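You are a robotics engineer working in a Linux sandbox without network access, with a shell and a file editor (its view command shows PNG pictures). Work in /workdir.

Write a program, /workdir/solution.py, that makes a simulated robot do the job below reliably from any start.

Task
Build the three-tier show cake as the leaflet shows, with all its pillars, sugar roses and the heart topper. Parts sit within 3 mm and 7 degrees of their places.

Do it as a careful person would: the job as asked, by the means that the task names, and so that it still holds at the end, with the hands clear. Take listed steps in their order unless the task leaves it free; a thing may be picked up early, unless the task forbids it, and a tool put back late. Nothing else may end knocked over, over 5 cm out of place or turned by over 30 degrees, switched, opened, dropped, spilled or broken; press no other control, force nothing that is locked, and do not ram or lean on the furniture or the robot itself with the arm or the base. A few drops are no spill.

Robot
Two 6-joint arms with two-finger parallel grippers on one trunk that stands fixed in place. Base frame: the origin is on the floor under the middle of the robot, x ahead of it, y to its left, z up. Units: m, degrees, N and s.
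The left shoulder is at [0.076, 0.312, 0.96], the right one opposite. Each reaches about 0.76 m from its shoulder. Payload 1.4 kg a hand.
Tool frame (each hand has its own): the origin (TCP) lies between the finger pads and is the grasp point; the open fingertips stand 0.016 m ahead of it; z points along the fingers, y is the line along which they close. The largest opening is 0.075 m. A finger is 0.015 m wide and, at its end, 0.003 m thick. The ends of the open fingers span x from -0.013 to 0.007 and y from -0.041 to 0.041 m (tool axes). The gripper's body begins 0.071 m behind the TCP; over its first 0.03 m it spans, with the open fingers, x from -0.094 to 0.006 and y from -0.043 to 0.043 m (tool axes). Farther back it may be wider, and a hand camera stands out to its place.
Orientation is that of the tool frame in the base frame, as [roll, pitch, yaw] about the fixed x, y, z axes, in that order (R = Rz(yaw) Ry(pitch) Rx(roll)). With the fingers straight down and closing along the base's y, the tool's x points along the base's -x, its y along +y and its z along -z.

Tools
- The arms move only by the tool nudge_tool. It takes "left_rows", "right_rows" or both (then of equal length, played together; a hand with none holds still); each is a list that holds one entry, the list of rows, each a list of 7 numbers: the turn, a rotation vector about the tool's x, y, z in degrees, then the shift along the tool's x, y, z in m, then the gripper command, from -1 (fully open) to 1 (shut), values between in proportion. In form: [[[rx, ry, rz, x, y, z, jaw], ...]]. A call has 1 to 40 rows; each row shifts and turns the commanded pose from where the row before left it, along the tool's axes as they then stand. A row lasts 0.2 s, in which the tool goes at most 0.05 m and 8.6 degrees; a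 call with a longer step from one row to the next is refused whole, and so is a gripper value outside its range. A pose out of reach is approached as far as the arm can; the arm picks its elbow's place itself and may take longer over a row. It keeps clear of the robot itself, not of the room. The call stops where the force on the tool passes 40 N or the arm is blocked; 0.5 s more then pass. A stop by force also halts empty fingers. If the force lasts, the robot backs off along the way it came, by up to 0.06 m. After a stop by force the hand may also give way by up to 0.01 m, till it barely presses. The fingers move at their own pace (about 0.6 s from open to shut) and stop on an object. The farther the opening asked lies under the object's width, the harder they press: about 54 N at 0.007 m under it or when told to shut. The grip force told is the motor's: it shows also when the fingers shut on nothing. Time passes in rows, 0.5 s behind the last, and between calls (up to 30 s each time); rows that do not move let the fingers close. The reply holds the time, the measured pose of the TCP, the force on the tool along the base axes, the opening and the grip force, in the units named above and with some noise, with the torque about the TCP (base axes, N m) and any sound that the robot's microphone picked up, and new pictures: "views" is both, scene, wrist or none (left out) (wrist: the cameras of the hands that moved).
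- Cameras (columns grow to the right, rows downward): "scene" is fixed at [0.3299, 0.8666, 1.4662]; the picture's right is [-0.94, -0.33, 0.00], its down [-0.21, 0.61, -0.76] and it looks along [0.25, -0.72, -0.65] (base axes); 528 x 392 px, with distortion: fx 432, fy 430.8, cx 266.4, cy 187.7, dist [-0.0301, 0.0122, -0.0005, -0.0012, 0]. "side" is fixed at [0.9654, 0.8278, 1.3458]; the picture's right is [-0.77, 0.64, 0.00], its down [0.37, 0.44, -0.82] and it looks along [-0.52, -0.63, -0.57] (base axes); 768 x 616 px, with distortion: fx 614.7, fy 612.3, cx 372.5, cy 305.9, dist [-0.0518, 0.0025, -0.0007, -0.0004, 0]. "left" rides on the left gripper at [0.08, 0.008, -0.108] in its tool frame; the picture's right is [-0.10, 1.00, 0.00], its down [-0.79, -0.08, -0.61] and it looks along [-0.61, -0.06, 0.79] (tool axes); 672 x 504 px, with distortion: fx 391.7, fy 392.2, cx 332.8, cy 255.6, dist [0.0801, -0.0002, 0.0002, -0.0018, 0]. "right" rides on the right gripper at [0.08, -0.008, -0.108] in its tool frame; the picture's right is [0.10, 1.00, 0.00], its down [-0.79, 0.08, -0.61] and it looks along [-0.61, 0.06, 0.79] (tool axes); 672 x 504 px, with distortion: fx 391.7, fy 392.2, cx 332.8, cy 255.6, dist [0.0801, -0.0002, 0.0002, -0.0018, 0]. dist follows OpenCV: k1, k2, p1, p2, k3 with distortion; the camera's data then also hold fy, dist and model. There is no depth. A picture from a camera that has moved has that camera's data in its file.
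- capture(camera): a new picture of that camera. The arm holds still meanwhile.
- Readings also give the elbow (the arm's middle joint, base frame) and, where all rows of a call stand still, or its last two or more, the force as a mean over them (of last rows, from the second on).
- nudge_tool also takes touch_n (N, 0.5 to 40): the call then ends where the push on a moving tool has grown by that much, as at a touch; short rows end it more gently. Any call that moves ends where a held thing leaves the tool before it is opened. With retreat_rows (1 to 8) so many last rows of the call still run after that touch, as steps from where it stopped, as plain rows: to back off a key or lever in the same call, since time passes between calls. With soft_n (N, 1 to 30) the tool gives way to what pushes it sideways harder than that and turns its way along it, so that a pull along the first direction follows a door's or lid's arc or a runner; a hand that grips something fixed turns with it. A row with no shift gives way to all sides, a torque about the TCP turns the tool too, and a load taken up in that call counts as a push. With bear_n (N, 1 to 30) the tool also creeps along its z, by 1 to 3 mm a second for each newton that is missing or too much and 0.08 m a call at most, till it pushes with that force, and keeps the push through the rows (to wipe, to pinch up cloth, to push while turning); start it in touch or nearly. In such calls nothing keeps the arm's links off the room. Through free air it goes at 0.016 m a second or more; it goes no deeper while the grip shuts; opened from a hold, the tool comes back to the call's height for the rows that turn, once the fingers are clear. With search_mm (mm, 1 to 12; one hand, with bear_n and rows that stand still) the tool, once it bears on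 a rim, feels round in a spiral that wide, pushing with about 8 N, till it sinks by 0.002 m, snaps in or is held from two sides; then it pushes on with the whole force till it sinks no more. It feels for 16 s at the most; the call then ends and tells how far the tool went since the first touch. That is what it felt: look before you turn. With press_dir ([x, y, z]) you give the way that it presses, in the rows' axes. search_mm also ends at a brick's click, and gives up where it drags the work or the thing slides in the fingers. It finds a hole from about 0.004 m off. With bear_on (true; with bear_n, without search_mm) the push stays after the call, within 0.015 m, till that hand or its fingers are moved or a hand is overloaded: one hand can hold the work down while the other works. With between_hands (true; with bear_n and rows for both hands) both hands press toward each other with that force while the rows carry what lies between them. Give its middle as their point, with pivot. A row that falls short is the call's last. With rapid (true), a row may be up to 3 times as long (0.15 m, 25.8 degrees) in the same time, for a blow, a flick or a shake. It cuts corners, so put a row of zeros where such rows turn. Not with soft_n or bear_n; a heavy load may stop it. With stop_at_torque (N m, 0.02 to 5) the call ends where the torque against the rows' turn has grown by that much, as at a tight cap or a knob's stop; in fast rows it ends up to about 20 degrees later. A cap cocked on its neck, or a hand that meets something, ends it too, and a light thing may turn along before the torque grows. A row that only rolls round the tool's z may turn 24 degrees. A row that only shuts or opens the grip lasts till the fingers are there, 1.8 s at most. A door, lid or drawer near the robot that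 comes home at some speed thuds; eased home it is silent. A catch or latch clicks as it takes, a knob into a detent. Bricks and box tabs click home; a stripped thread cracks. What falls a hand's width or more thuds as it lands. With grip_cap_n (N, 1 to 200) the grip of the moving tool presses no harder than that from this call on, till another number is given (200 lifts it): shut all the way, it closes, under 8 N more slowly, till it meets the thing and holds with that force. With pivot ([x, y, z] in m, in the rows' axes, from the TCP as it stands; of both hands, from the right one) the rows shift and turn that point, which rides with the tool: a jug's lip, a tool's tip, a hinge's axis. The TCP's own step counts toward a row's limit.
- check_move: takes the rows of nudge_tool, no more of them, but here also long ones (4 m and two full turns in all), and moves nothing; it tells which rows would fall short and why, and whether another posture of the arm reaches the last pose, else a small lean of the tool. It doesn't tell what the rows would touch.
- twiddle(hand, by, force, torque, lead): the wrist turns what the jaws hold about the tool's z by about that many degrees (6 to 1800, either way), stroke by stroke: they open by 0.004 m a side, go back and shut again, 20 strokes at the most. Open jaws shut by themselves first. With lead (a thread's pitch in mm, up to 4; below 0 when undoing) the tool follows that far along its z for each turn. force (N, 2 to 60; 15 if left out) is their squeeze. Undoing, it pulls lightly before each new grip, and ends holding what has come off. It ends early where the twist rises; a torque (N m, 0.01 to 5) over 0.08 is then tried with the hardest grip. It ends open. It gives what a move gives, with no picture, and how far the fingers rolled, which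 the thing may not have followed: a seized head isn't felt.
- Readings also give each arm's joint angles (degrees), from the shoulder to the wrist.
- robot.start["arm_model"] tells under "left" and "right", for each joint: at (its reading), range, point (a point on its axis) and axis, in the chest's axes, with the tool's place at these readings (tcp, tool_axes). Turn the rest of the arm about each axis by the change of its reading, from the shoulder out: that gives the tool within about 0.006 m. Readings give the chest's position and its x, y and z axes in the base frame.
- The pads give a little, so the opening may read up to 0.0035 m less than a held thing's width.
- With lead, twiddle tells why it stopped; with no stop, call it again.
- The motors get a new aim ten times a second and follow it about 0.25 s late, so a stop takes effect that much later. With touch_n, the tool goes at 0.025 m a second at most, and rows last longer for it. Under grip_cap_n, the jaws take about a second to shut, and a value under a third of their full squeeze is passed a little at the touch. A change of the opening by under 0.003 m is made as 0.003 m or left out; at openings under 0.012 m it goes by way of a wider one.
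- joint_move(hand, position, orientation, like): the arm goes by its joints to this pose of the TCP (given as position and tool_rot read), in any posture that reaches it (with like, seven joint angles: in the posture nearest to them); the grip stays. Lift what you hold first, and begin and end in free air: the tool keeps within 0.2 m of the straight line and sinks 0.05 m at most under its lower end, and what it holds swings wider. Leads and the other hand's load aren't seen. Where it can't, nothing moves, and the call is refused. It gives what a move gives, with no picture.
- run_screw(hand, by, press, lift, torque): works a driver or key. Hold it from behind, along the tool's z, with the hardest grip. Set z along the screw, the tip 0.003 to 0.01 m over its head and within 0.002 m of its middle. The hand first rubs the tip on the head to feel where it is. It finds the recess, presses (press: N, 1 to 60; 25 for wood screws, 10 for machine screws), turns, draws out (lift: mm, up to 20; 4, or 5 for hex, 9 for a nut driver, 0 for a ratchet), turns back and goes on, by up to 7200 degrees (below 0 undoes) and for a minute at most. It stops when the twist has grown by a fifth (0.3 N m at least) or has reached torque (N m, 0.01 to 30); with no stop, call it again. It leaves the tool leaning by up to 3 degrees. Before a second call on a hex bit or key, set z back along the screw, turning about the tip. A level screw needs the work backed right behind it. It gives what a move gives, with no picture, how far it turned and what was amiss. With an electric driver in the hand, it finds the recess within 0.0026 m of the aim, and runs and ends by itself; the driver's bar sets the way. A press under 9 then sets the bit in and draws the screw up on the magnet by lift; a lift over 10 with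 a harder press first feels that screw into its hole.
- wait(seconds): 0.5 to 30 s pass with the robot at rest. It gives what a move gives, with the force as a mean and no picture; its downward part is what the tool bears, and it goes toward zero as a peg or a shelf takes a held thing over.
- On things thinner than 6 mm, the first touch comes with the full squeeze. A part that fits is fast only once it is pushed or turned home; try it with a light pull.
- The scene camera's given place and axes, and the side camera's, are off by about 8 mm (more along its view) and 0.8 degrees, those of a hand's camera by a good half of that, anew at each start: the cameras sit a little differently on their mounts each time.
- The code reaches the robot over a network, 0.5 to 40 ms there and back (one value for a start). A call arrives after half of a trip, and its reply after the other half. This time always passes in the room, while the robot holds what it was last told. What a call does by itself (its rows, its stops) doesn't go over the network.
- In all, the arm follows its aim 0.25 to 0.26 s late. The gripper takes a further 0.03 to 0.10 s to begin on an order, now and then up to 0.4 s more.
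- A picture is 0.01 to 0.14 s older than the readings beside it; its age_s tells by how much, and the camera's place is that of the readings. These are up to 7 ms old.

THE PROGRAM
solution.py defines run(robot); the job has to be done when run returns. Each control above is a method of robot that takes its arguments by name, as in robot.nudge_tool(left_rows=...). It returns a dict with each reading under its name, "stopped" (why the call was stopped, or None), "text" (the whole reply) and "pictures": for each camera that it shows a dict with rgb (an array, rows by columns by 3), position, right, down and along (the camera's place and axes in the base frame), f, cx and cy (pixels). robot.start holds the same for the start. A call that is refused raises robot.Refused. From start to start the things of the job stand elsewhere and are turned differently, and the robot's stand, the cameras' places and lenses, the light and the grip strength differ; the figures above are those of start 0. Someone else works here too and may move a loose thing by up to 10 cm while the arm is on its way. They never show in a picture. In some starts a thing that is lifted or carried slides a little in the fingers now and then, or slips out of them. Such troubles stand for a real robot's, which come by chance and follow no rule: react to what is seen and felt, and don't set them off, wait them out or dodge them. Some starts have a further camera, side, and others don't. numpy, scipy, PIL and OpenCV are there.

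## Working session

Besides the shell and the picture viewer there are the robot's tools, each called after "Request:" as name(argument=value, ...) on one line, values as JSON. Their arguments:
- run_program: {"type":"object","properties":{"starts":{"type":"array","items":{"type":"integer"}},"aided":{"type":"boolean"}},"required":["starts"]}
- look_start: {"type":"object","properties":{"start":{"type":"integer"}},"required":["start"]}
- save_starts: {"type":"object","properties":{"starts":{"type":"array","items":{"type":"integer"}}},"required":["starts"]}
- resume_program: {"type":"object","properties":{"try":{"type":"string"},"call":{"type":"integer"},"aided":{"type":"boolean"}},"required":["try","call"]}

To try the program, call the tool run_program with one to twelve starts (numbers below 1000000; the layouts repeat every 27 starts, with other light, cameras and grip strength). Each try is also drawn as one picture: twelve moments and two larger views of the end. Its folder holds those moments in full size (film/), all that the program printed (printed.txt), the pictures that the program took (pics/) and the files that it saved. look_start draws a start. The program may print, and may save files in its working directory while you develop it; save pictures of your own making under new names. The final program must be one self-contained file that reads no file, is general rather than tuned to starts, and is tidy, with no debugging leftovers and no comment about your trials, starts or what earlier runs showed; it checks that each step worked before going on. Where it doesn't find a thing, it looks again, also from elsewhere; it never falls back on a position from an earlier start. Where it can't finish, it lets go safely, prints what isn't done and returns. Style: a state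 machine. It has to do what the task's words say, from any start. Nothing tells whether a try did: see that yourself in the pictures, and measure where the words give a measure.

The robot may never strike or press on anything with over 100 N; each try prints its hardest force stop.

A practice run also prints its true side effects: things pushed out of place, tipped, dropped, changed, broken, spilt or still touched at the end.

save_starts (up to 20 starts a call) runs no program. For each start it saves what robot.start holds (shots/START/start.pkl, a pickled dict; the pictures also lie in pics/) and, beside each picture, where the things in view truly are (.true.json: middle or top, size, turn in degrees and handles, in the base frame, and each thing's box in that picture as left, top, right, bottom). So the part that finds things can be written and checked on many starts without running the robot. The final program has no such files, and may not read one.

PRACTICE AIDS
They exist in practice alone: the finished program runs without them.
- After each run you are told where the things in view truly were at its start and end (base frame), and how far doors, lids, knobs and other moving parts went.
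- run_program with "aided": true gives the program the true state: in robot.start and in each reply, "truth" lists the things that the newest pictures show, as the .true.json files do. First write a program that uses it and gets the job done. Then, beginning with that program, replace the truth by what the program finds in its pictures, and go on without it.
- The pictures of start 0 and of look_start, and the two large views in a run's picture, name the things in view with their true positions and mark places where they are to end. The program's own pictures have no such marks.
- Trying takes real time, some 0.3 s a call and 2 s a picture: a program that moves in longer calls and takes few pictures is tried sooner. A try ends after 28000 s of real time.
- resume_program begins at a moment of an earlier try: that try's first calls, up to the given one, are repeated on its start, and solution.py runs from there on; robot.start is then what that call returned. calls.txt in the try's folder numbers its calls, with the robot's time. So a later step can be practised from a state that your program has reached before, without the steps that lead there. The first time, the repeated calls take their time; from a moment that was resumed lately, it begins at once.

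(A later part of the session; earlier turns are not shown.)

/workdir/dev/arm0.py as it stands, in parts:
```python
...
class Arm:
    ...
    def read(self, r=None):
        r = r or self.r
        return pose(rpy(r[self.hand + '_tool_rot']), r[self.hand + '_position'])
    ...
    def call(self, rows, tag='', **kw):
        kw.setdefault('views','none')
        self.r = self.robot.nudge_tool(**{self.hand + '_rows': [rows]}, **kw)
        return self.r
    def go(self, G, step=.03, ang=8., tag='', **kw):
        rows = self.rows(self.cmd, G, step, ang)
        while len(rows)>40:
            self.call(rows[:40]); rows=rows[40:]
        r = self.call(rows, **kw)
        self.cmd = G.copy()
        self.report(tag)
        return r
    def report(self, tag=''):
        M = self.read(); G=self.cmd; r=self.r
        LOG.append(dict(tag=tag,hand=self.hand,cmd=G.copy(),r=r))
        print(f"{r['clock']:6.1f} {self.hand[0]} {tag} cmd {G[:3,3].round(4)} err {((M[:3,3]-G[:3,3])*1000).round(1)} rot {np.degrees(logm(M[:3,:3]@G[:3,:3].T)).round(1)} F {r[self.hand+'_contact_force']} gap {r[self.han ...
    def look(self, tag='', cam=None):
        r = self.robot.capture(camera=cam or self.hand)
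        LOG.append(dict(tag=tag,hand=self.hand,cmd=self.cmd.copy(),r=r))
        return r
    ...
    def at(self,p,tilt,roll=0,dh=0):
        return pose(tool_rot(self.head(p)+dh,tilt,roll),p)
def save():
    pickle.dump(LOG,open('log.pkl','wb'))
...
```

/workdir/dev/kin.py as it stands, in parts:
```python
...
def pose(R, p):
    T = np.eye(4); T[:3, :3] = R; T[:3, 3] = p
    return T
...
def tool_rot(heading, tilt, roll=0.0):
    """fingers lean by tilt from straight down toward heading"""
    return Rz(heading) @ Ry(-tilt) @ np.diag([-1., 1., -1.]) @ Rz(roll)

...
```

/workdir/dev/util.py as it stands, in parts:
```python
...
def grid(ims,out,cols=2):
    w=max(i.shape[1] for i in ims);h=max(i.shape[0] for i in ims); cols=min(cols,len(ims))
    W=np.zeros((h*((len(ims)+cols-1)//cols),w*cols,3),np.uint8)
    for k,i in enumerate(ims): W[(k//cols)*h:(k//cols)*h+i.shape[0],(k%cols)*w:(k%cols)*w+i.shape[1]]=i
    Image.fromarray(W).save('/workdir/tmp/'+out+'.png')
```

Request:
run_program(starts=[0,1,2,3,4,5], aided=true)

```text
start 0: the program ran to its end; ended at 136 s after 86 calls; force stops 0; side effects: none; picture: runs/006_start0/film.png
truly, at the start (base frame, m): large dummy tier middle [0.609, 0.034, 0.783], turned -94.0 degrees; medium dummy tier middle [0.57, 0.42, 0.803], turned -61.0 degrees; small dummy tier middle [0.478, -0.335, 0.798], turned -43.0 degrees; long pillar middle [0.469, 0.271, 0.794], turned 87.0 degrees; short pillar middle [0.466, 0.215, 0.786], turned 87.0 degrees; long pillar middle [0.527, 0.268, 0.794], turned 87.0 degrees; short pillar middle [0.524, 0.212, 0.786], turned 87.0 degrees; long pillar middle [0.584, 0.265, 0.794], turned 87.0 degrees; short pillar middle [0.581, 0.209, 0.786], turned 87.0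 degrees; pink sugar rose middle [0.472, -0.213, 0.774], turned -120.0 degrees; pink sugar rose middle [0.53, -0.157, 0.774], turned 140.0 degrees; pink sugar rose middle [0.588, -0.213, 0.774], turned -20.0 degrees; red sugar rose middle [0.472, -0.157, 0.778], turned 90.0 degrees; yellow sugar rose middle [0.53, -0.213, 0.774], turned -70.0 degrees; heart topper middle [0.588, -0.157, 0.793], turned -90.0 degrees; wooden riser middle [0.478, -0.335, 0.758], turned 112.0 degrees
truly, at the end (base frame, m): large dummy tier middle [0.609, 0.034, 0.783], turned -94.0 degrees; medium dummy tier middle [0.57, 0.42, 0.803], turned -61.0 degrees; small dummy tier middle [0.478, -0.335, 0.798], turned -43.0 degrees; long pillar middle [0.469, 0.271, 0.794], turned 87.0 degrees; short pillar middle [0.466, 0.215, 0.786], turned 87.0 degrees; long pillar middle [0.527, 0.268, 0.794], turned 87.0 degrees; short pillar middle [0.524, 0.212, 0.786], turned 87.0 degrees; long pillar middle [0.584, 0.265, 0.794], turned 87.0 degrees; short pillar middle [0.581, 0.209, 0.786], turned 87.0 degrees; pink sugar rose middle [0.472, -0.213, 0.774], turned -120.0 degrees; pink sugar rose middle [0.53, -0.157, 0.774], turned 140.0 degrees; pink sugar rose middle [0.588, -0.213, 0.774], turned -20.0 degrees; red sugar rose middle [0.472, -0.157, 0.778], turned 90.0 degrees; yellow sugar rose middle [0.53, -0.213, 0.774], turned -70.0 degrees; heart topper middle [0.588, -0.157, 0.793], turned -90.0 degrees; wooden riser middle [0.478, -0.335, 0.758], turned 112.0 degrees
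stop None
  99.4 r cal cmd [ 0.5916 -0.1169  0.9045] err [-0.2 -3.8  1. ] rot [-0.2  0.1 -0.3] F [-6.3, -1.5, -1.6] gap 0.0749 q [13.3, 53.0, 0.0, 48.1, 53.7, 60.1, -52.0] stop None
 105.9 r cal cmd [0.4576 0.0397 0.9157] err [ 0.2  0.9 -3.4] rot [-0.1  0.2  0.2] F [1.4, 1.1, -0.2] gap 0.0749 q [44.9, 44.4, 0.0, 60.3, 54.4, 116.3, 60.2] stop None
 108.8 r cal cmd [0.4628 0.0118 0.9343] err [-1.4  0.7 -3.2] rot [-0.3  0.4  0.1] F [-0.2, -0.5, -0.6] gap 0.0749 q [39.7, 40.0, 0.0, 63.1, 51.4, 101.0, 21.3] stop None
 112.1 r cal cmd [ 0.4998 -0.1382  0.9436] err [ 0.8 -0.6  1. ] rot [-0.1 -0.4  0.5] F [-4.7, -1.4, -1.6] gap 0.0749 q [13.4, 43.5, 0.0, 53.5, 75.8, 85.4, 69.0] stop None
 115.9 r cal cmd [ 0.4671 -0.0476  0.9147] err [ 0.2  0.1 -2.8] rot [ 0.   0.8 -0.1] F [3.4, 2.2, 0.9] gap 0.0749 q [34.3, 25.6, 0.0, 93.2, 26.5, 100.3, 11.8] stop None
 119.1 r cal cmd [ 0.4872 -0.0172  0.9473] err [-0.1  0.3  0.7] rot [-0.  -0.5  0.3] F [-9.7, -5.7, -3.5] gap 0.0749 q [32.7, 44.7, 0.0, 50.5, 61.3, 91.9, 16.1] stop None
 121.1 r cal cmd [0.5045 0.0175 0.8911] err [0.1 0.5 3.9] rot [0.3 0.1 0.1] F [-1.9, -2.7, -0.2] gap 0.0749 q [39.8, 49.2, 0.0, 56.6, 47.9, 112.8, 36.2] stop None
 124.4 r cal cmd [ 0.3814 -0.2875  0.9422] err [1.7 0.6 0.3] rot [-0.3 -0.   0.2] F [4.3, 2.6, 1.4] gap 0.0749 q [9.3, 6.4, 0.0, 106.7, 52.8, 112.1, 34.5] stop None
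 127.0 r up cmd [ 0.36 -0.39  1.02] err [ 0.2 -1.1 -1.6] rot [-0.3 -0.1 -0.3] F [-1.5, 0.8, -2.0] gap 0.0749 q [-16.7, 5.3, 0.0, 89.6, 70.0, 90.4, 0.2] stop None
 128.8 r fing cmd [ 0.45 -0.51  0.93] err [1.7 1.8 1. ] rot [-0.  -0.7  0.3] F [-9.3, 5.3, -3.4] gap 0.0749 q [-28.1, 47.5, 0.0, 48.1, 78.9, 89.7, -0.1] stop None
 129.5 r jaw cmd [ 0.45 -0.51  0.93] err [1.9 1.3 1.3] rot [-0.2 -0.7  0.4] F [-2.9, 1.0, 0.2] gap 0.0749 q [-28.1, 47.4, 0.0, 48.0, 78.8, 89.8, -0.1] stop None
 130.4 r jaw cmd [ 0.45 -0.51  0.93] err [1.9 0.5 1.1] rot [-0.1 -0.5  0.2] F [-1.3, 1.2, -0.4] gap 0.0379 q [-28.2, 47.9, 0.0, 47.3, 79.3, 89.8, -0.1] stop None
 131.3 r jaw cmd [ 0.45 -0.51  0.93] err [2.4 1.9 0.6] rot [-0.1 -0.3  0.5] F [-8.2, 3.5, -2.9] gap 0.0041 q [-27.9, 48.0, 0.0, 47.3, 79.4, 89.9, -0.1] stop None
 132.5 r jaw cmd [ 0.45 -0.51  0.93] err [ 0.3  0.5 -0.4] rot [0.1 0.  0.2] F [-1.4, 0.8, -1.3] gap 0.0746 q [-28.2, 48.1, 0.0, 47.3, 79.6, 89.9, -0.1] stop None
 135.8 r home cmd [ 0.2687 -0.4507  0.9872] err [ 0.7 -0.1 -0.3] rot [ 0.1  0.4 -0.1] F [4.5, -1.7, 1.8] gap 0.0746 q [-30.1, 5.0, 0.0, 97.9, 77.1, 91.3, -29.8] stop None

start 1: the program ran to its end; ended at 136 s after 86 calls; force stops 0; side effects: none; picture: runs/006_start1/film.png
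truly, at the start (base frame, m): large dummy tier middle [0.604, 0.026, 0.783], turned -89.0 degrees; medium dummy tier middle [0.535, 0.451, 0.803], turned -47.0 degrees; small dummy tier middle [0.688, -0.34, 0.798], turned -41.0 degrees; long pillar middle [0.458, 0.268, 0.794], turned 92.0 degrees; short pillar middle [0.46, 0.213, 0.786], turned 92.0 degrees; long pillar middle [0.516, 0.27, 0.794], turned 92.0 degrees; short pillar middle [0.518, 0.214, 0.786], turned 92.0 degrees; long pillar middle [0.574, 0.272, 0.794], turned 92.0 degrees; short pillar middle [0.576, 0.216, 0.786], turned 92.0 degrees; pink sugar rose middle [0.453, -0.199, 0.774], turned -121.0 degrees; pink sugar rose middle [0.512, -0.144, 0.774], turned 139.0 degrees; pink sugar rose middle [0.569, -0.201, 0.774], turned -21.0 degrees; red sugar rose middle [0.454, -0.143, 0.778], turned 89.0 degrees; yellow sugar rose middle [0.511, -0.2, 0.774], turned -71.0 degrees; heart topper middle [0.57, -0.145, 0.793], turned -91.0 degrees; wooden riser middle [0.535, 0.451, 0.758], turned 108.0 degrees
truly, at the end (base frame, m): large dummy tier middle [0.604, 0.026, 0.783], turned -89.0 degrees; medium dummy tier middle [0.535, 0.451, 0.803], turned -47.0 degrees; small dummy tier middle [0.688, -0.34, 0.798], turned -41.0 degrees; long pillar middle [0.458, 0.268, 0.794], turned 92.0 degrees; short pillar middle [0.46, 0.213, 0.786], turned 92.0 degrees; long pillar middle [0.516, 0.27, 0.794], turned 92.0 degrees; short pillar middle [0.518, 0.214, 0.786], turned 92.0 degrees; long pillar middle [0.574, 0.272, 0.794], turned 92.0 degrees; short pillar middle [0.576, 0.216, 0.786], turned 92.0 degrees; pink sugar rose middle [0.453, -0.199, 0.774], turned -121.0 degrees; pink sugar rose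 middle [0.512, -0.144, 0.774], turned 139.0 degrees; pink sugar rose middle [0.569, -0.201, 0.774], turned -21.0 degrees; red sugar rose middle [0.454, -0.143, 0.778], turned 89.0 degrees; yellow sugar rose middle [0.511, -0.2, 0.774], turned -71.0 degrees; heart topper middle [0.57, -0.145, 0.793], turned -91.0 degrees; wooden riser middle [0.535, 0.451, 0.758], turned 108.0 degrees
27 -0.0076  0.9147] err [-0.6 -0.4 -3.4] rot [-0.2  0.3  0.1] F [2.8, 2.9, 2.7] gap 0.075 q [37.1, 40.8, 0.0, 66.4, 48.0, 106.1, 34.9] stop None
 100.2 r cal cmd [ 0.4654 -0.0239  0.9315] err [-1.4  0.4 -2.5] rot [-0.4  0.1  0.2] F [6.9, 4.4, 0.5] gap 0.075 q [31.7, 30.3, 0.0, 80.5, 41.8, 93.2, 48.2] stop None
 104.1 r cal cmd [ 0.4946 -0.069   0.9017] err [-0.3  0.5 -3. ] rot [-0.1  0.2  0.1] F [1.0, 1.0, 0.2] gap 0.075 q [30.6, 26.1, 0.0, 97.7, 16.7, 95.3, -8.3] stop None
 109.3 r cal cmd [ 0.4998 -0.1235  0.9387] err [ 0.1  0.6 -1.7] rot [-0.1  0.   0.1] F [6.0, 1.7, 0.7] gap 0.075 q [18.2, 14.7, 0.0, 109.0, 16.5, 94.3, 78.9] stop None
 113.1 r cal cmd [0.4846 0.0112 0.9137] err [1.  0.3 1.4] rot [ 0.6 -0.4 -0.4] F [-3.2, -4.6, -0.4] gap 0.075 q [38.6, 44.6, 0.0, 59.1, 50.0, 103.1, 21.1] stop None
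 116.5 r cal cmd [ 0.457  -0.052   0.8904] err [-0.7  1.1 -2.6] rot [-0.3  0.4 -0.3] F [2.3, 2.7, -0.7] gap 0.075 q [34.5, 20.7, 0.0, 109.6, 7.5, 99.3, 10.1] stop None
 118.4 r cal cmd [ 0.4597 -0.0077  0.8929] err [ 0.2 -1.3  1.3] rot [ 0.4 -0.5  0. ] F [-1.1, -0.7, 0.1] gap 0.075 q [42.1, 30.7, 0.0, 90.9, 25.3, 116.4, 33.4] stop None
 122.7 r cal cmd [ 0.5927 -0.3261  0.9502] err [-1.3 -1.  -2.6] rot [-0.  -0.  -0.4] F [-9.8, 1.6, -2.6] gap 0.075 q [-9.1, 57.7, 0.0, 28.3, 72.5, 74.7, 18.1] stop None
 126.8 r up cmd [ 0.36   -0.3898  1.02  ] err [ 0.9  2.8 -2.2] rot [ 0.3  0.1 -0. ] F [4.7, -2.0, 3.0] gap 0.075 q [-16.3, 5.5, 0.0, 89.4, 70.3, 89.8, 0.5] stop None
 128.6 r fing cmd [ 0.45   -0.5098  0.93  ] err [ 0.9  1.1 -0.4] rot [-0.1 -0.5  0.1] F [-9.1, 4.9, -3.6] gap 0.075 q [-28.2, 47.3, 0.0, 48.7, 78.5, 89.8, 0.0] stop None
 129.3 r jaw cmd [ 0.45   -0.5098  0.93  ] err [1.3 0.6 0.1] rot [-0.2 -0.6  0.2] F [-2.5, 1.6, -1.0] gap 0.075 q [-28.2, 47.2, 0.0, 48.7, 78.4, 89.9, 0.0] stop None
 130.2 r jaw cmd [ 0.45   -0.5098  0.93  ] err [ 1.4  0.4 -0.3] rot [-0.1 -0.5  0. ] F [-3.0, 2.2, -1.0] gap 0.0379 q [-28.2, 47.5, 0.0, 48.4, 78.6, 89.9, 0.1] stop None
 131.1 r jaw cmd [ 0.45   -0.5098  0.93  ] err [ 0.5  0.8 -0.2] rot [-0.1 -0.3  0.1] F [-1.9, 1.5, -0.6] gap 0.004 q [-28.2, 47.5, 0.0, 48.4, 78.8, 89.9, 0.0] stop None
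 132.7 r jaw cmd [ 0.45   -0.5098  0.93  ] err [ 0.5  0.8 -1.2] rot [ 0.1 -0.   0. ] F [0.8, -0.6, 0.3] gap 0.0744 q [-28.2, 47.9, 0.0, 47.8, 79.2, 89.9, 0.1] stop None
 136.0 r home cmd [ 0.2716 -0.4521  0.9896] err [ 0.5 -0.  -2.4] rot [ 0.2  0.  -0.1] F [3.8, -1.4, 1.9] gap 0.0744 q [-30.3, 5.6, 0.0, 97.1, 77.3, 90.8, -30.2] stop None

start 2: the program ran to its end; ended at 148 s after 86 calls; force stops 0; side effects: none; picture: runs/006_start2/film.png
truly, at the start (base frame, m): large dummy tier middle [0.568, 0.03, 0.783], turned -89.0 degrees; medium dummy tier middle [0.486, 0.44, 0.803], turned -77.0 degrees; small dummy tier middle [0.601, -0.324, 0.798], turned -71.0 degrees; long pillar middle [0.444, 0.264, 0.794], turned 91.0 degrees; short pillar middle [0.445, 0.208, 0.786], turned 91.0 degrees; long pillar middle [0.502, 0.265, 0.794], turned 91.0 degrees; short pillar middle [0.503, 0.209, 0.786], turned 91.0 degrees; long pillar middle [0.56, 0.266, 0.794], turned 91.0 degrees; short pillar middle [0.561, 0.21, 0.786], turned 91.0 degrees; pink sugar rose middle [0.482, -0.202, 0.774], turned -119.0 degrees; pink sugar rose middle [0.538, -0.145, 0.774], turned 141.0 degrees; pink sugar rose middle [0.598, -0.199, 0.774], turned -19.0 degrees; red sugar rose middle [0.48, -0.146, 0.778], turned 91.0 degrees; yellow sugar rose middle [0.54, -0.201, 0.774], turned -69.0 degrees; heart topper middle [0.596, -0.143, 0.793], turned -89.0 degrees; wooden riser middle [0.486, 0.44, 0.758], turned 78.0 degrees
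truly, at the end (base frame, m): large dummy tier middle [0.568, 0.03, 0.783], turned -89.0 degrees; medium dummy tier middle [0.486, 0.44, 0.803], turned -77.0 degrees; small dummy tier middle [0.601, -0.324, 0.798], turned -71.0 degrees; long pillar middle [0.444, 0.264, 0.794], turned 91.0 degrees; short pillar middle [0.445, 0.208, 0.786], turned 91.0 degrees; long pillar middle [0.502, 0.265, 0.794], turned 91.0 degrees; short pillar middle [0.503, 0.209, 0.786], turned 91.0 degrees; long pillar middle [0.56, 0.266, 0.794], turned 91.0 degrees; short pillar middle [0.561, 0.21, 0.786], turned 91.0 degrees; pink sugar rose middle [0.482, -0.202, 0.774], turned -119.0 degrees; pink sugar rose middle [0.538, -0.145, 0.774], turned 141.0 degrees; pink sugar rose middle [0.598, -0.199, 0.774], turned -19.0 degrees; red sugar rose middle [0.48, -0.146, 0.778], turned 91.0 degrees; yellow sugar rose middle [0.54, -0.201, 0.774], turned -69.0 degrees; heart topper middle [0.596, -0.143, 0.793], turned -89.0 degrees; wooden riser middle [0.486, 0.44, 0.758], turned 78.0 degrees
91 -0.0382  0.9038] err [ 0.6 -2.1 -3.6] rot [-0.3  0.5  0.1] F [-3.7, -3.3, -1.8] gap 0.0749 q [36.4, 26.8, 0.0, 93.9, 25.7, 99.8, 0.6] stop None
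 108.9 r cal cmd [0.4649 0.0185 0.9335] err [0.8 0.9 1.2] rot [-0.1 -0.2  0.4] F [-5.3, -2.0, -1.4] gap 0.0749 q [34.3, 36.9, 0.0, 69.0, 47.3, 90.1, 53.4] stop None
 111.6 r cal cmd [ 0.4415 -0.0494  0.8909] err [ 0.5  0.9 -2.9] rot [-0.   0.7 -0.3] F [1.6, 0.6, 0.2] gap 0.0749 q [36.3, 20.6, 0.0, 107.6, 14.1, 103.5, 21.6] stop None
 116.2 r cal cmd [ 0.514  -0.0902  0.9394] err [0.4 1.2 2. ] rot [ 0.3 -0.4  0.2] F [1.0, 0.2, 1.0] gap 0.0749 q [24.3, 30.8, 0.0, 77.0, 50.6, 103.0, 95.6] stop None
 121.3 r cal cmd [ 0.4788 -0.0229  0.9326] err [ 2.2 -1.5  2.9] rot [ 0.1 -0.3 -0.6] F [-8.0, -6.1, -1.9] gap 0.0749 q [35.4, 46.5, 0.0, 49.6, 64.0, 100.3, 14.0] stop None
 124.5 r cal cmd [ 0.4821 -0.0233  0.9556] err [ 0.6  1.  -2.1] rot [-0.5  0.1  0.3] F [7.4, 1.8, 0.6] gap 0.0749 q [21.0, 33.3, 0.0, 78.6, 39.1, 63.5, 58.0] stop None
 131.1 r cal cmd [ 0.5504 -0.0988  0.9185] err [0.7 2.5 3.5] rot [ 0.3 -0.2  0.1] F [6.1, 1.9, 1.5] gap 0.0749 q [19.2, 44.5, 0.0, 58.2, 53.8, 67.4, -55.5] stop None
 134.8 r cal cmd [ 0.4688 -0.4018  0.9326] err [ 0.7  2.3 -1.2] rot [0.5 0.3 0.4] F [3.4, -1.3, 0.4] gap 0.0749 q [-14.9, 6.8, 0.0, 116.5, 20.0, 73.3, -66.6] stop None
 138.9 r up cmd [ 0.36   -0.3903  1.02  ] err [ 1.   1.9 -2.1] rot [ 0.3 -0.2  0.6] F [-0.7, 0.2, -2.0] gap 0.0749 q [-16.6, 5.3, 0.0, 89.7, 69.9, 89.5, -0.3] stop None
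 140.7 r fing cmd [ 0.45   -0.5103  0.93  ] err [1.2 2.3 1.4] rot [-0.  -0.4  0.4] F [-8.2, 3.9, -3.0] gap 0.0749 q [-28.0, 47.5, 0.0, 48.0, 79.1, 89.8, -0.1] stop None
 141.4 r jaw cmd [ 0.45   -0.5103  0.93  ] err [1.6 2.2 1.6] rot [-0.1 -0.5  0.4] F [-2.7, 1.4, -0.3] gap 0.0749 q [-28.0, 47.5, 0.0, 48.0, 79.0, 89.8, -0.1] stop None
 142.3 r jaw cmd [ 0.45   -0.5103  0.93  ] err [2.  1.7 1.3] rot [-0.1 -0.5  0.2] F [-2.0, 0.8, -0.8] gap 0.038 q [-28.1, 47.7, 0.0, 47.6, 79.2, 89.8, 0.0] stop None
 143.2 r jaw cmd [ 0.45   -0.5103  0.93  ] err [1.4 2.3 1.3] rot [ 0.  -0.4  0.1] F [-3.0, 1.0, -0.4] gap 0.004 q [-28.1, 47.7, 0.0, 47.6, 79.4, 89.8, 0.1] stop None
 144.4 r jaw cmd [ 0.45   -0.5103  0.93  ] err [ 1.1  2.4 -0.6] rot [ 0.1 -0.2  0.1] F [0.2, -0.4, 0.5] gap 0.0749 q [-28.0, 47.9, 0.0, 47.8, 79.2, 89.8, 0.1] stop None
 147.7 r home cmd [ 0.2697 -0.4504  0.9884] err [ 1.8  0.5 -0.9] rot [ 0.3  0.2 -0.1] F [4.1, -2.1, 2.3] gap 0.0749 q [-29.9, 5.1, 0.0, 97.6, 77.1, 91.0, -29.6] stop None

start 3: the program ran to its end; ended at 161 s after 86 calls; force stops 0; side effects: none; picture: runs/006_start3/film.png
truly, at the start (base frame, m): large dummy tier middle [0.608, 0.028, 0.783], turned -98.0 degrees; medium dummy tier middle [0.524, 0.407, 0.803], turned -88.0 degrees; small dummy tier middle [0.552, -0.379, 0.798], turned -71.0 degrees; long pillar middle [0.46, 0.271, 0.794], turned 88.0 degrees; short pillar middle [0.458, 0.215, 0.786], turned 88.0 degrees; long pillar middle [0.518, 0.269, 0.794], turned 88.0 degrees; short pillar middle [0.516, 0.213, 0.786], turned 88.0 degrees; long pillar middle [0.576, 0.267, 0.794], turned 88.0 degrees; short pillar middle [0.574, 0.211, 0.786], turned 88.0 degrees; pink sugar rose middle [0.472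, -0.213, 0.774], turned -120.0 degrees; pink sugar rose middle [0.53, -0.157, 0.774], turned 140.0 degrees; pink sugar rose middle [0.588, -0.213, 0.774], turned -20.0 degrees; red sugar rose middle [0.472, -0.157, 0.778], turned 90.0 degrees; yellow sugar rose middle [0.53, -0.213, 0.774], turned -70.0 degrees; heart topper middle [0.588, -0.157, 0.793], turned -90.0 degrees; wooden riser middle [0.524, 0.407, 0.758], turned 67.0 degrees
truly, at the end (base frame, m): large dummy tier middle [0.608, 0.028, 0.783], turned -98.0 degrees; medium dummy tier middle [0.524, 0.407, 0.803], turned -88.0 degrees; small dummy tier middle [0.552, -0.379, 0.798], turned -71.0 degrees; long pillar middle [0.46, 0.271, 0.794], turned 88.0 degrees; short pillar middle [0.458, 0.215, 0.786], turned 88.0 degrees; long pillar middle [0.518, 0.269, 0.794], turned 88.0 degrees; short pillar middle [0.516, 0.213, 0.786], turned 88.0 degrees; long pillar middle [0.576, 0.267, 0.794], turned 88.0 degrees; short pillar middle [0.574, 0.211, 0.786], turned 88.0 degrees; pink sugar rose middle [0.472, -0.213, 0.774], turned -120.0 degrees; pink sugar rose middle [0.53, -0.157, 0.774], turned 140.0 degrees; pink sugar rose middle [0.588, -0.213, 0.774], turned -20.0 degrees; red sugar rose middle [0.472, -0.157, 0.778], turned 90.0 degrees; yellow sugar rose middle [0.53, -0.213, 0.774], turned -70.0 degrees; heart topper middle [0.588, -0.157, 0.793], turned -90.0 degrees; wooden riser middle [0.524, 0.407, 0.758], turned 67.0 degrees
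r cal cmd [ 0.4509 -0.0305  0.9044] err [-0.6  2.2 -1.5] rot [-0.2  0.4  0.4] F [3.0, 1.9, 0.6] gap 0.075 q [35.7, 23.2, 0.0, 99.8, 19.0, 94.0, 6.1] stop None
 115.7 r cal cmd [0.4804 0.0088 0.9265] err [ 0.3 -1.3  1.6] rot [ 0.1 -0.1  0.4] F [-6.5, -3.5, -1.8] gap 0.075 q [32.6, 32.2, 0.0, 80.5, 35.7, 92.3, 63.8] stop None
 119.1 r cal cmd [ 0.5095 -0.0196  0.9339] err [-0.6 -0.2  1.8] rot [ 0.3 -0.2 -0.1] F [-10.2, -5.8, -4.4] gap 0.075 q [31.1, 54.5, 0.0, 35.1, 68.7, 91.4, 16.4] stop None
 122.3 r cal cmd [ 0.4962 -0.2022  0.9188] err [-0.  -0.  -2.6] rot [-0.2  0.6  0.2] F [-3.6, 0.0, 0.0] gap 0.075 q [4.8, 31.5, 0.0, 80.8, 52.4, 80.6, 51.9] stop None
 126.6 r cal cmd [ 0.5328 -0.0471  0.9159] err [ 0.8 -1.7  2.1] rot [ 0.2 -0.4 -0.5] F [8.9, 3.3, 2.8] gap 0.075 q [25.4, 51.5, 0.0, 45.6, 58.6, 79.7, -7.7] stop None
 133.1 r cal cmd [0.49   0.0828 0.9368] err [ 0.9  0.3 -3.7] rot [-0.4  0.6  0.2] F [3.8, 3.6, 0.6] gap 0.075 q [44.5, 38.2, 0.0, 74.1, 34.4, 114.1, 105.1] stop None
 140.1 r cal cmd [ 0.5139 -0.0629  0.9494] err [-0.6  0.4  1.4] rot [-0.1 -0.2 -0.2] F [-10.2, -3.5, -3.8] gap 0.075 q [26.1, 50.0, 0.0, 39.7, 69.7, 81.0, -15.5] stop None
 146.5 r cal cmd [ 0.5464 -0.3136  0.9627] err [ 0.1  3.  -2.8] rot [0.4 0.5 0.4] F [-8.7, 1.0, -3.8] gap 0.075 q [-4.3, 37.1, 0.0, 60.6, 69.9, 96.1, 94.5] stop None
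 152.0 r up cmd [ 0.36   -0.3898  1.02  ] err [ 1.9  0.  -1.9] rot [-0.1  0.4 -0.3] F [0.1, 0.4, 0.3] gap 0.075 q [-16.5, 6.1, 0.0, 88.7, 70.6, 90.3, 0.4] stop None
 153.7 r fing cmd [ 0.45   -0.5098  0.93  ] err [0.3 0.6 1.5] rot [ 0.  -0.1  0.5] F [-9.0, 5.7, -3.8] gap 0.075 q [-28.2, 47.9, 0.0, 47.2, 79.8, 89.8, -0.3] stop None
 154.5 r jaw cmd [ 0.45   -0.5098  0.93  ] err [0.6 0.7 1.8] rot [-0.  -0.2  0.5] F [-1.8, 1.5, -1.2] gap 0.075 q [-28.2, 47.9, 0.0, 47.2, 79.7, 89.8, -0.3] stop None
 155.4 r jaw cmd [ 0.45   -0.5098  0.93  ] err [1.3 0.4 1.1] rot [0.1 0.  0.3] F [1.6, -0.5, -0.2] gap 0.0381 q [-28.2, 48.7, 0.0, 45.9, 80.5, 89.8, -0.2] stop None
 156.3 r jaw cmd [ 0.45   -0.5098  0.93  ] err [1.4 0.3 0.6] rot [ 0.2 -0.   0.2] F [1.1, -0.6, 0.5] gap 0.004 q [-28.2, 48.7, 0.0, 46.0, 80.4, 89.8, -0.1] stop None
 157.5 r jaw cmd [ 0.45   -0.5098  0.93  ] err [1.3 0.1 0.6] rot [0.  0.1 0.1] F [0.0, 0.5, -0.3] gap 0.0748 q [-28.2, 48.8, 0.0, 45.9, 80.4, 90.0, 0.0] stop None
 160.8 r home cmd [ 0.2721 -0.4526  0.989 ] err [ 1.9  0.2 -1.5] rot [ 0.2  0.4 -0.2] F [5.3, -2.4, 2.8] gap 0.0748 q [-30.4, 6.0, 0.0, 96.6, 77.4, 90.4, -30.1] stop None

start 4: the program ran to its end; ended at 139 s after 86 calls; force stops 0; side effects: none; picture: runs/006_start4/film.png
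truly, at the start (base frame, m): large dummy tier middle [0.604, 0.016, 0.783], turned -91.0 degrees; medium dummy tier middle [0.505, 0.447, 0.803], turned -104.0 degrees; small dummy tier middle [0.639, -0.353, 0.798], turned -56.0 degrees; long pillar middle [0.479, 0.257, 0.794], turned 90.0 degrees; short pillar middle [0.479, 0.201, 0.786], turned 90.0 degrees; long pillar middle [0.537, 0.257, 0.794], turned 90.0 degrees; short pillar middle [0.537, 0.201, 0.786], turned 90.0 degrees; long pillar middle [0.595, 0.257, 0.794], turned 90.0 degrees; short pillar middle [0.595, 0.201, 0.786], turned 90.0 degrees; pink sugar rose middle [0.472, -0.213, 0.774], turned -120.0 degrees; pink sugar rose middle [0.53, -0.157, 0.774], turned 140.0 degrees; pink sugar rose middle [0.588, -0.213, 0.774], turned -20.0 degrees; red sugar rose middle [0.472, -0.157, 0.778], turned 90.0 degrees; yellow sugar rose middle [0.53, -0.213, 0.774], turned -70.0 degrees; heart topper middle [0.588, -0.157, 0.793], turned -90.0 degrees; wooden riser middle [0.505, 0.447, 0.758], turned 51.0 degrees
truly, at the end (base frame, m): large dummy tier middle [0.544, 0.02, 0.783], turned -90.0 degrees; medium dummy tier middle [0.505, 0.447, 0.803], turned -104.0 degrees; small dummy tier middle [0.639, -0.353, 0.798], turned -56.0 degrees; long pillar middle [0.479, 0.257, 0.794], turned 90.0 degrees; short pillar middle [0.479, 0.201, 0.786], turned 90.0 degrees; long pillar middle [0.537, 0.257, 0.794], turned 90.0 degrees; short pillar middle [0.537, 0.201, 0.786], turned 90.0 degrees; long pillar middle [0.595, 0.257, 0.794], turned 90.0 degrees; short pillar middle [0.595, 0.201, 0.786], turned 90.0 degrees; pink sugar rose middle [0.472, -0.213, 0.774], turned -120.0 degrees; pink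 sugar rose middle [0.53, -0.157, 0.774], turned 140.0 degrees; pink sugar rose middle [0.588, -0.213, 0.774], turned -20.0 degrees; red sugar rose middle [0.472, -0.157, 0.778], turned 90.0 degrees; yellow sugar rose middle [0.53, -0.213, 0.774], turned -70.0 degrees; heart topper middle [0.588, -0.157, 0.793], turned -90.0 degrees; wooden riser middle [0.505, 0.447, 0.758], turned 51.0 degrees
  0.6  0.5] rot [ 0.4 -0.3  0. ] F [-5.1, -3.7, -1.7] gap 0.0751 q [36.5, 38.7, 0.0, 69.2, 46.5, 106.1, 35.1] stop None
 100.3 r cal cmd [ 0.4647 -0.0321  0.9315] err [-0.1  0.3 -3.5] rot [-0.6  0.1  0.2] F [6.7, 4.3, 2.3] gap 0.0751 q [30.8, 29.5, 0.0, 81.7, 41.5, 93.3, 48.1] stop None
 104.2 r cal cmd [ 0.4933 -0.0776  0.9017] err [-1.6  1.1 -4.3] rot [-0.3  0.6 -0.1] F [-1.9, -0.1, -1.0] gap 0.0751 q [29.9, 25.2, 0.0, 99.1, 16.6, 95.3, -8.0] stop None
 109.4 r cal cmd [ 0.4756 -0.1337  0.9387] err [-0.5  0.9 -3.8] rot [-0.4  0.4  0.2] F [0.6, -0.1, -1.6] gap 0.0751 q [18.1, 9.7, 0.0, 115.4, 15.7, 94.6, 79.1] stop None
 113.4 r cal cmd [0.4844 0.0028 0.9137] err [ 0.4 -1.   1.4] rot [ 0.6 -0.1 -0.4] F [-7.5, -6.2, -2.3] gap 0.0751 q [37.8, 43.0, 0.0, 61.8, 49.1, 102.8, 21.1] stop None
 116.9 r cal cmd [ 0.4559 -0.06    0.8904] err [-0.4 -0.1 -2.6] rot [-0.2  0.5 -0.3] F [5.3, 4.8, 0.2] gap 0.0751 q [33.6, 19.6, 0.0, 111.0, 7.2, 99.1, 10.1] stop None
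 118.9 r cal cmd [ 0.4593 -0.0157  0.8929] err [ 0.1 -0.5  0.5] rot [ 0.2 -0.2  0.4] F [-2.5, -3.7, -0.6] gap 0.0751 q [41.5, 30.0, 0.0, 91.9, 25.4, 116.2, 33.3] stop None
 125.1 r cal cmd [ 0.5683 -0.3844  0.9706] err [-0.4  0.3  1.4] rot [-0.1 -0.4 -0.1] F [-6.1, 2.0, -2.2] gap 0.0751 q [-2.8, 42.9, 0.0, 50.6, 67.8, 95.9, -73.3] stop None
 129.7 r up cmd [ 0.36   -0.3901  1.02  ] err [-0.1 -0.3 -1.8] rot [-0.2  0.2  0. ] F [2.7, -0.5, 2.1] gap 0.0751 q [-16.6, 5.4, 0.0, 89.5, 70.2, 90.3, 0.0] stop None
 131.4 r fing cmd [ 0.45   -0.5101  0.93  ] err [ 1.1  0.9 -0.3] rot [-0.2 -0.4  0.5] F [3.4, -1.1, 0.7] gap 0.0751 q [-28.1, 47.5, 0.0, 48.3, 78.8, 89.9, -0.3] stop None
 132.2 r jaw cmd [ 0.45   -0.5101  0.93  ] err [ 0.9  0.5 -0.4] rot [-0.1 -0.4  0.5] F [-2.3, 1.1, -1.1] gap 0.0751 q [-28.2, 47.5, 0.0, 48.3, 78.8, 89.9, -0.3] stop None
 133.4 r jaw cmd [ 0.45   -0.5101  0.93  ] err [ 0.5  0.6 -0.5] rot [-0.3 -0.3  0.3] F [0.4, -0.5, 1.1] gap 0.0381 q [-28.2, 47.5, 0.0, 48.4, 78.7, 90.1, -0.2] stop None
 134.4 r jaw cmd [ 0.45   -0.5101  0.93  ] err [-0.3  1.  -2.4] rot [-0.1 -0.   0.2] F [1.8, -0.3, 0.4] gap 0.0041 q [-28.2, 47.5, 0.0, 48.9, 78.5, 90.1, -0.1] stop None
 135.6 r jaw cmd [ 0.45   -0.5101  0.93  ] err [-0.2  0.4 -1.7] rot [-0.2 -0.1  0.1] F [-1.5, 2.0, -0.4] gap 0.0751 q [-28.3, 47.5, 0.0, 48.7, 78.6, 90.1, -0.1] stop None
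 139.0 r home cmd [ 0.2669 -0.4555  0.9883] err [ 0.   1.2 -2.2] rot [ 0.1  0.  -0.3] F [2.4, -1.2, 1.3] gap 0.0751 q [-31.0, 4.5, 0.0, 98.5, 76.5, 91.0, -30.6] stop None

start 5: the program ran to its end; ended at 144 s after 86 calls; force stops 0; side effects: none; picture: runs/006_start5/film.png
truly, at the start (base frame, m): large dummy tier middle [0.582, 0.028, 0.783], turned -93.0 degrees; medium dummy tier middle [0.614, 0.46, 0.803], turned -84.0 degrees; small dummy tier middle [0.465, -0.34, 0.798], turned -38.0 degrees; long pillar middle [0.472, 0.273, 0.794], turned 90.0 degrees; short pillar middle [0.472, 0.217, 0.786], turned 90.0 degrees; long pillar middle [0.53, 0.273, 0.794], turned 90.0 degrees; short pillar middle [0.53, 0.217, 0.786], turned 90.0 degrees; long pillar middle [0.588, 0.273, 0.794], turned 90.0 degrees; short pillar middle [0.588, 0.217, 0.786], turned 90.0 degrees; pink sugar rose middle [0.472, -0.213, 0.774], turned -120.0 degrees; pink sugar rose middle [0.53, -0.157, 0.774], turned 140.0 degrees; pink sugar rose middle [0.588, -0.213, 0.774], turned -20.0 degrees; red sugar rose middle [0.472, -0.157, 0.778], turned 90.0 degrees; yellow sugar rose middle [0.53, -0.213, 0.774], turned -70.0 degrees; heart topper middle [0.588, -0.157, 0.793], turned -90.0 degrees; wooden riser middle [0.465, -0.34, 0.758], turned 117.0 degrees
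truly, at the end (base frame, m): large dummy tier middle [0.582, 0.028, 0.783], turned -93.0 degrees; medium dummy tier middle [0.614, 0.46, 0.803], turned -84.0 degrees; small dummy tier middle [0.465, -0.34, 0.798], turned -38.0 degrees; long pillar middle [0.472, 0.273, 0.794], turned 90.0 degrees; short pillar middle [0.472, 0.217, 0.786], turned 90.0 degrees; long pillar middle [0.53, 0.273, 0.794], turned 90.0 degrees; short pillar middle [0.53, 0.217, 0.786], turned 90.0 degrees; long pillar middle [0.588, 0.273, 0.794], turned 90.0 degrees; short pillar middle [0.588, 0.217, 0.786], turned 90.0 degrees; pink sugar rose middle [0.472, -0.213, 0.774], turned -120.0 degrees; pink sugar rose middle [0.53, -0.157, 0.774], turned 140.0 degrees; pink sugar rose middle [0.588, -0.213, 0.774], turned -20.0 degrees; red sugar rose middle [0.472, -0.157, 0.778], turned 90.0 degrees; yellow sugar rose middle [0.53, -0.213, 0.774], turned -70.0 degrees; heart topper middle [0.588, -0.157, 0.793], turned -90.0 degrees; wooden riser middle [0.465, -0.34, 0.758], turned 117.0 degrees
.9107] err [ 0.1 -0.8  1.1] rot [-0.1 -0.1 -0.4] F [-7.7, -2.3, -2.2] gap 0.075 q [24.3, 27.4, 0.0, 89.7, 29.9, 79.8, -10.2] stop None
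 113.5 r cal cmd [ 0.4841 -0.0182  0.9566] err [ 0.1 -0.9  1. ] rot [ 0.7 -0.4 -0.1] F [2.5, 2.5, -0.2] gap 0.075 q [44.2, 44.9, 0.0, 53.8, 59.2, 118.5, -22.4] stop None
 115.7 r cal cmd [ 0.4495 -0.0037  0.9494] err [ 0.5  1.4 -4.6] rot [-0.7 -0.1  0.2] F [4.2, 4.3, 1.3] gap 0.075 q [39.2, 44.0, 0.0, 51.8, 65.0, 96.2, 2.8] stop None
 118.4 r cal cmd [ 0.441  -0.1754  0.9698] err [-0.7  0.8 -3.7] rot [-0.   0.2  0.1] F [-5.0, -1.4, -1.9] gap 0.075 q [27.4, 28.5, 0.0, 73.8, 69.3, 103.9, -33.8] stop None
 121.1 r cal cmd [ 0.5403 -0.0909  0.9203] err [-0.9 -0.1  0.2] rot [-0.2 -0.2 -0.1] F [-10.2, -2.5, -2.5] gap 0.075 q [20.5, 48.6, 0.0, 50.0, 62.4, 69.0, -51.5] stop None
 126.8 r cal cmd [0.4606 0.0537 0.9207] err [-0.1 -1.1 -0.7] rot [0.1 0.1 0.3] F [-1.7, -2.4, 0.2] gap 0.075 q [43.9, 51.8, 0.0, 44.3, 63.4, 108.4, 44.6] stop None
 128.8 r cal cmd [0.4447 0.0298 0.9147] err [ 0.1 -1.3 -5.4] rot [-0.5  0.8  0.3] F [2.7, 3.1, 1.3] gap 0.075 q [45.2, 42.5, 0.0, 63.8, 53.5, 115.1, 46.7] stop None
 132.6 r cal cmd [ 0.3587 -0.3363  0.9588] err [ 0.6  0.3 -2.1] rot [-0.3  0.3 -0.1] F [4.1, 2.1, 1.8] gap 0.075 q [-0.7, -2.0, 0.0, 112.4, 50.1, 98.6, -9.6] stop None
 134.5 r up cmd [ 0.36   -0.3898  1.02  ] err [ 0.3 -0.4 -0.9] rot [-0.3 -0.4  0.3] F [-1.9, 1.5, -1.6] gap 0.075 q [-16.6, 4.9, 0.0, 89.8, 69.8, 90.1, -0.3] stop None
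 136.2 r fing cmd [ 0.45   -0.5098  0.93  ] err [0.6 0.4 0.7] rot [-0.2 -0.7  0.5] F [-9.9, 5.6, -3.8] gap 0.075 q [-28.2, 47.1, 0.0, 48.8, 78.4, 89.9, -0.4] stop None
 136.9 r jaw cmd [ 0.45   -0.5098  0.93  ] err [ 1.5 -0.4  1.3] rot [-0.4 -0.8  0.4] F [-2.0, 1.0, -1.7] gap 0.075 q [-28.2, 47.1, 0.0, 48.7, 78.3, 89.9, -0.3] stop None
 137.9 r jaw cmd [ 0.45   -0.5098  0.93  ] err [ 1.2 -0.3  0.9] rot [-0.2 -0.4  0.3] F [-2.1, 0.9, -0.9] gap 0.038 q [-28.2, 47.8, 0.0, 47.5, 79.3, 89.9, -0.2] stop None
 139.0 r jaw cmd [ 0.45   -0.5098  0.93  ] err [ 1.3 -0.1  1. ] rot [-0.2 -0.4  0.1] F [-0.5, -0.1, -0.6] gap 0.004 q [-28.2, 47.8, 0.0, 47.5, 79.3, 90.0, 0.0] stop None
 140.2 r jaw cmd [ 0.45   -0.5098  0.93  ] err [-0.2  0.8 -1.3] rot [-0.   0.   0.2] F [-1.2, 0.0, -0.1] gap 0.0745 q [-28.2, 47.8, 0.0, 48.1, 79.1, 90.0, -0.1] stop None
 143.5 r home cmd [ 0.2718 -0.4548  0.9911] err [ 0.8  1.3 -0.9] rot [ 0.4  0.2 -0.2] F [3.2, -1.8, 0.0] gap 0.0745 q [-30.5, 5.8, 0.0, 96.2, 77.9, 90.9, -30.1] stop None
```

```bash
cd /workdir
python3 - <<'EOF'
import sys; sys.path.insert(0,'dev')
from util import *
ims=[]
for s in range(6):
    L=pickle.load(open(f'runs/006_start{s}/log.pkl','rb'))
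    P=[(e['tag'],e['r']['pictures'][e['hand']]['rgb']) for e in L if 'pictures' in e['r'] and e['hand'] in e['r']['pictures']]
    for k in [1,4,20+3,20+6]:
        ims.append(cv2.resize(P[k][1][::-1,::-1],None,fx=.5,fy=.5,interpolation=cv2.INTER_AREA))
    print(s,[ (round(e['r']['truth'][0]['centre'][0],3)) for e in L if 'taken' in e['r'] and e['r']['truth'] and e['r']['truth'][0]['name'][0:3]=='lar'][:8])
grid(ims,'a',4)
EOF
```

```text
0 [0.609, 0.609, 0.609, 0.609, 0.609, 0.609, 0.609, 0.609]
1 [0.604, 0.604, 0.604, 0.604, 0.604, 0.604, 0.604, 0.604]
2 [0.568, 0.568, 0.568, 0.568, 0.568, 0.568, 0.568, 0.568]
3 [0.608, 0.608, 0.608, 0.608, 0.608, 0.608, 0.608, 0.608]
4 [0.604, 0.604, 0.604, 0.604, 0.604, 0.604, 0.604, 0.604]
5 [0.582, 0.582, 0.582, 0.582, 0.582, 0.582, 0.582, 0.582]
```

View /workdir/tmp/a.png

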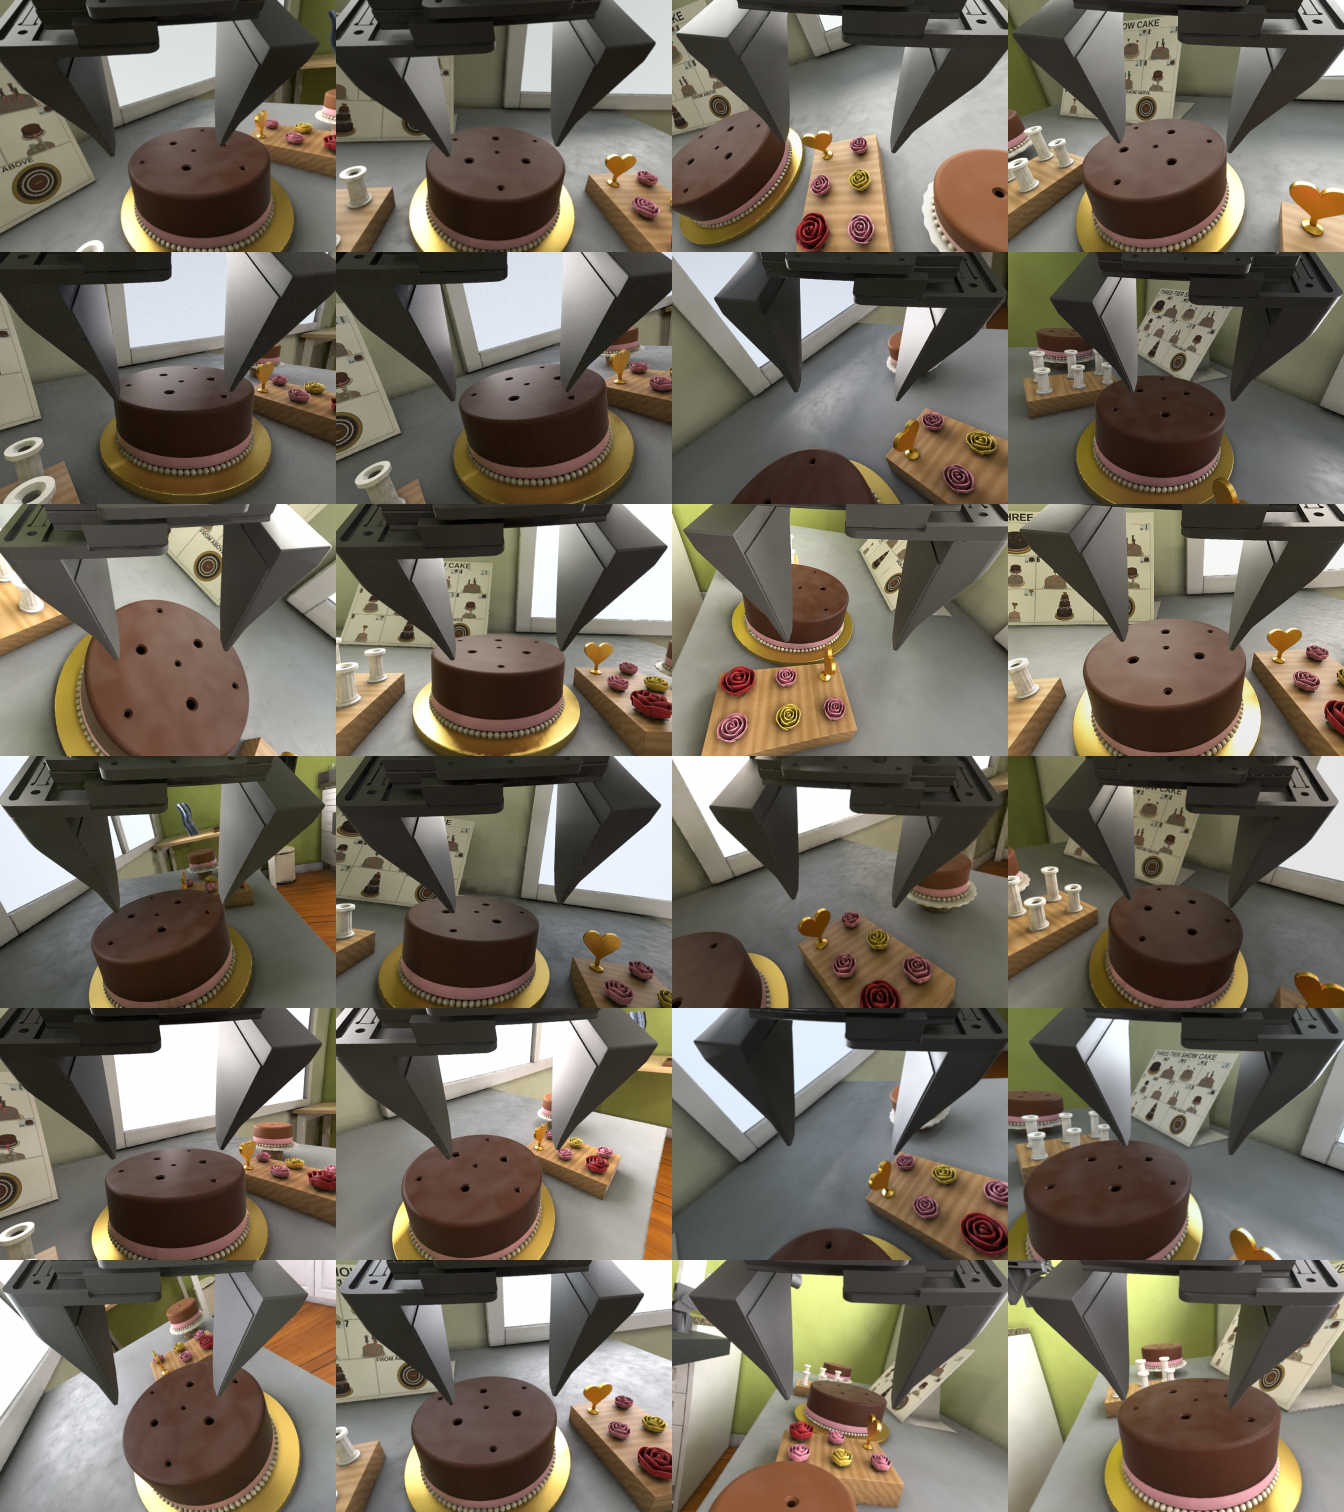

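```bash
cd /workdir; python3 - <<'EOF'
s=open('dev/arm0.py').read()
s=s.replace("""        print(f"{r['clock']""","""        log(f"{r['clock']""").replace("LOG=[]\n","LOG=[]\ndef log(*a):\n    print(*a,file=open('log.txt','a'))\n").replace("gap {r[self.hand+'_finger_gap']}","gap {r[self.hand+'_finger_gap']} g {r[self.hand+'_grip_force']}").replace(" q {r[self.hand+'_joint angles']}","")
open('dev/arm0.py','w').write(s)
EOF
cat > dev/e4.py <<'EOF'
def run(robot):
    np.set_printoptions(suppress=True,linewidth=200)
    L=Arm(robot,'left'); R=Arm(robot,'right')
    def jaw(a,j,**kw):
        a.jaw=j; r=a.call([[0,0,0,0,0,0,j]]*3,**kw); a.report('jaw'); 
    def lift(a,p,tilt,ahead,cap,dh=0,op=-.3):
        G=a.at(p,tilt,0,dh); G[:3,3]-=G[:3,2]*ahead
        U=G.copy(); U[2,3]+=.07
        a.jaw=op; a.go(U,tag='over'); a.go(G,.01,tag='down',views='wrist')
        jaw(a,1,grip_cap_n=cap,views='wrist')
        a.go(U,.01,tag='lift',views='wrist')
        return G,U
    def back(a,G,U):
        a.go(G,.004,tag='back',views='wrist',touch_n=8); log(a.r['text'][-300:]); a.cmd=a.read() if a.r['stopped'] else a.cmd
        jaw(a,-.3,views='wrist'); a.go(U,.01,tag='up')
    L.go(L.at([.36,.36,.95],30))
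    G,U=lift(L,[.469,.271,.808],50,.002,30); back(L,G,U)
    R.go(R.at([.36,-.3,.95],30))
    G,U=lift(R,[.472,-.157,.790],42,.007,15,op=-.6); back(R,G,U)
    G,U=lift(R,[.472,-.213,.789],42,.008,60); back(R,G,U)
    R.go(R.at([.5,-.17,.92],30))
    G,U=lift(R,[.588,-.157,.820],40,.004,15,dh=-15,op=-1); 
    L.go(L.at([.4,.2,.98],20)); L.go(L.at([.56,-.03,.92],45),views='wrist')
    L.go(L.at([.4,.2,.98],20));
    back(R,G,U)
    # one hand seen by the other
    R.jaw=-1;L.jaw=-1
    R.go(R.at([.42,-.2,1.0],30))
    L.go(pose(tool_rot(-20,20),[.48,.12,1.0]))
    R.go(pose(tool_rot(70,50),[.44,-.03,1.0]),views='wrist')
    L.go(pose(tool_rot(-20,20,70),[.48,.12,1.0])); R.look()
    L.go(pose(tool_rot(-20,20,-80),[.48,.12,1.0])); R.look()
    L.go(pose(tool_rot(-20,20,-20),[.48,.12,1.0])); R.look()
    save()
EOF
cat dev/kin.py dev/arm0.py dev/e4.py > solution.py
```

```text
(no output)
```

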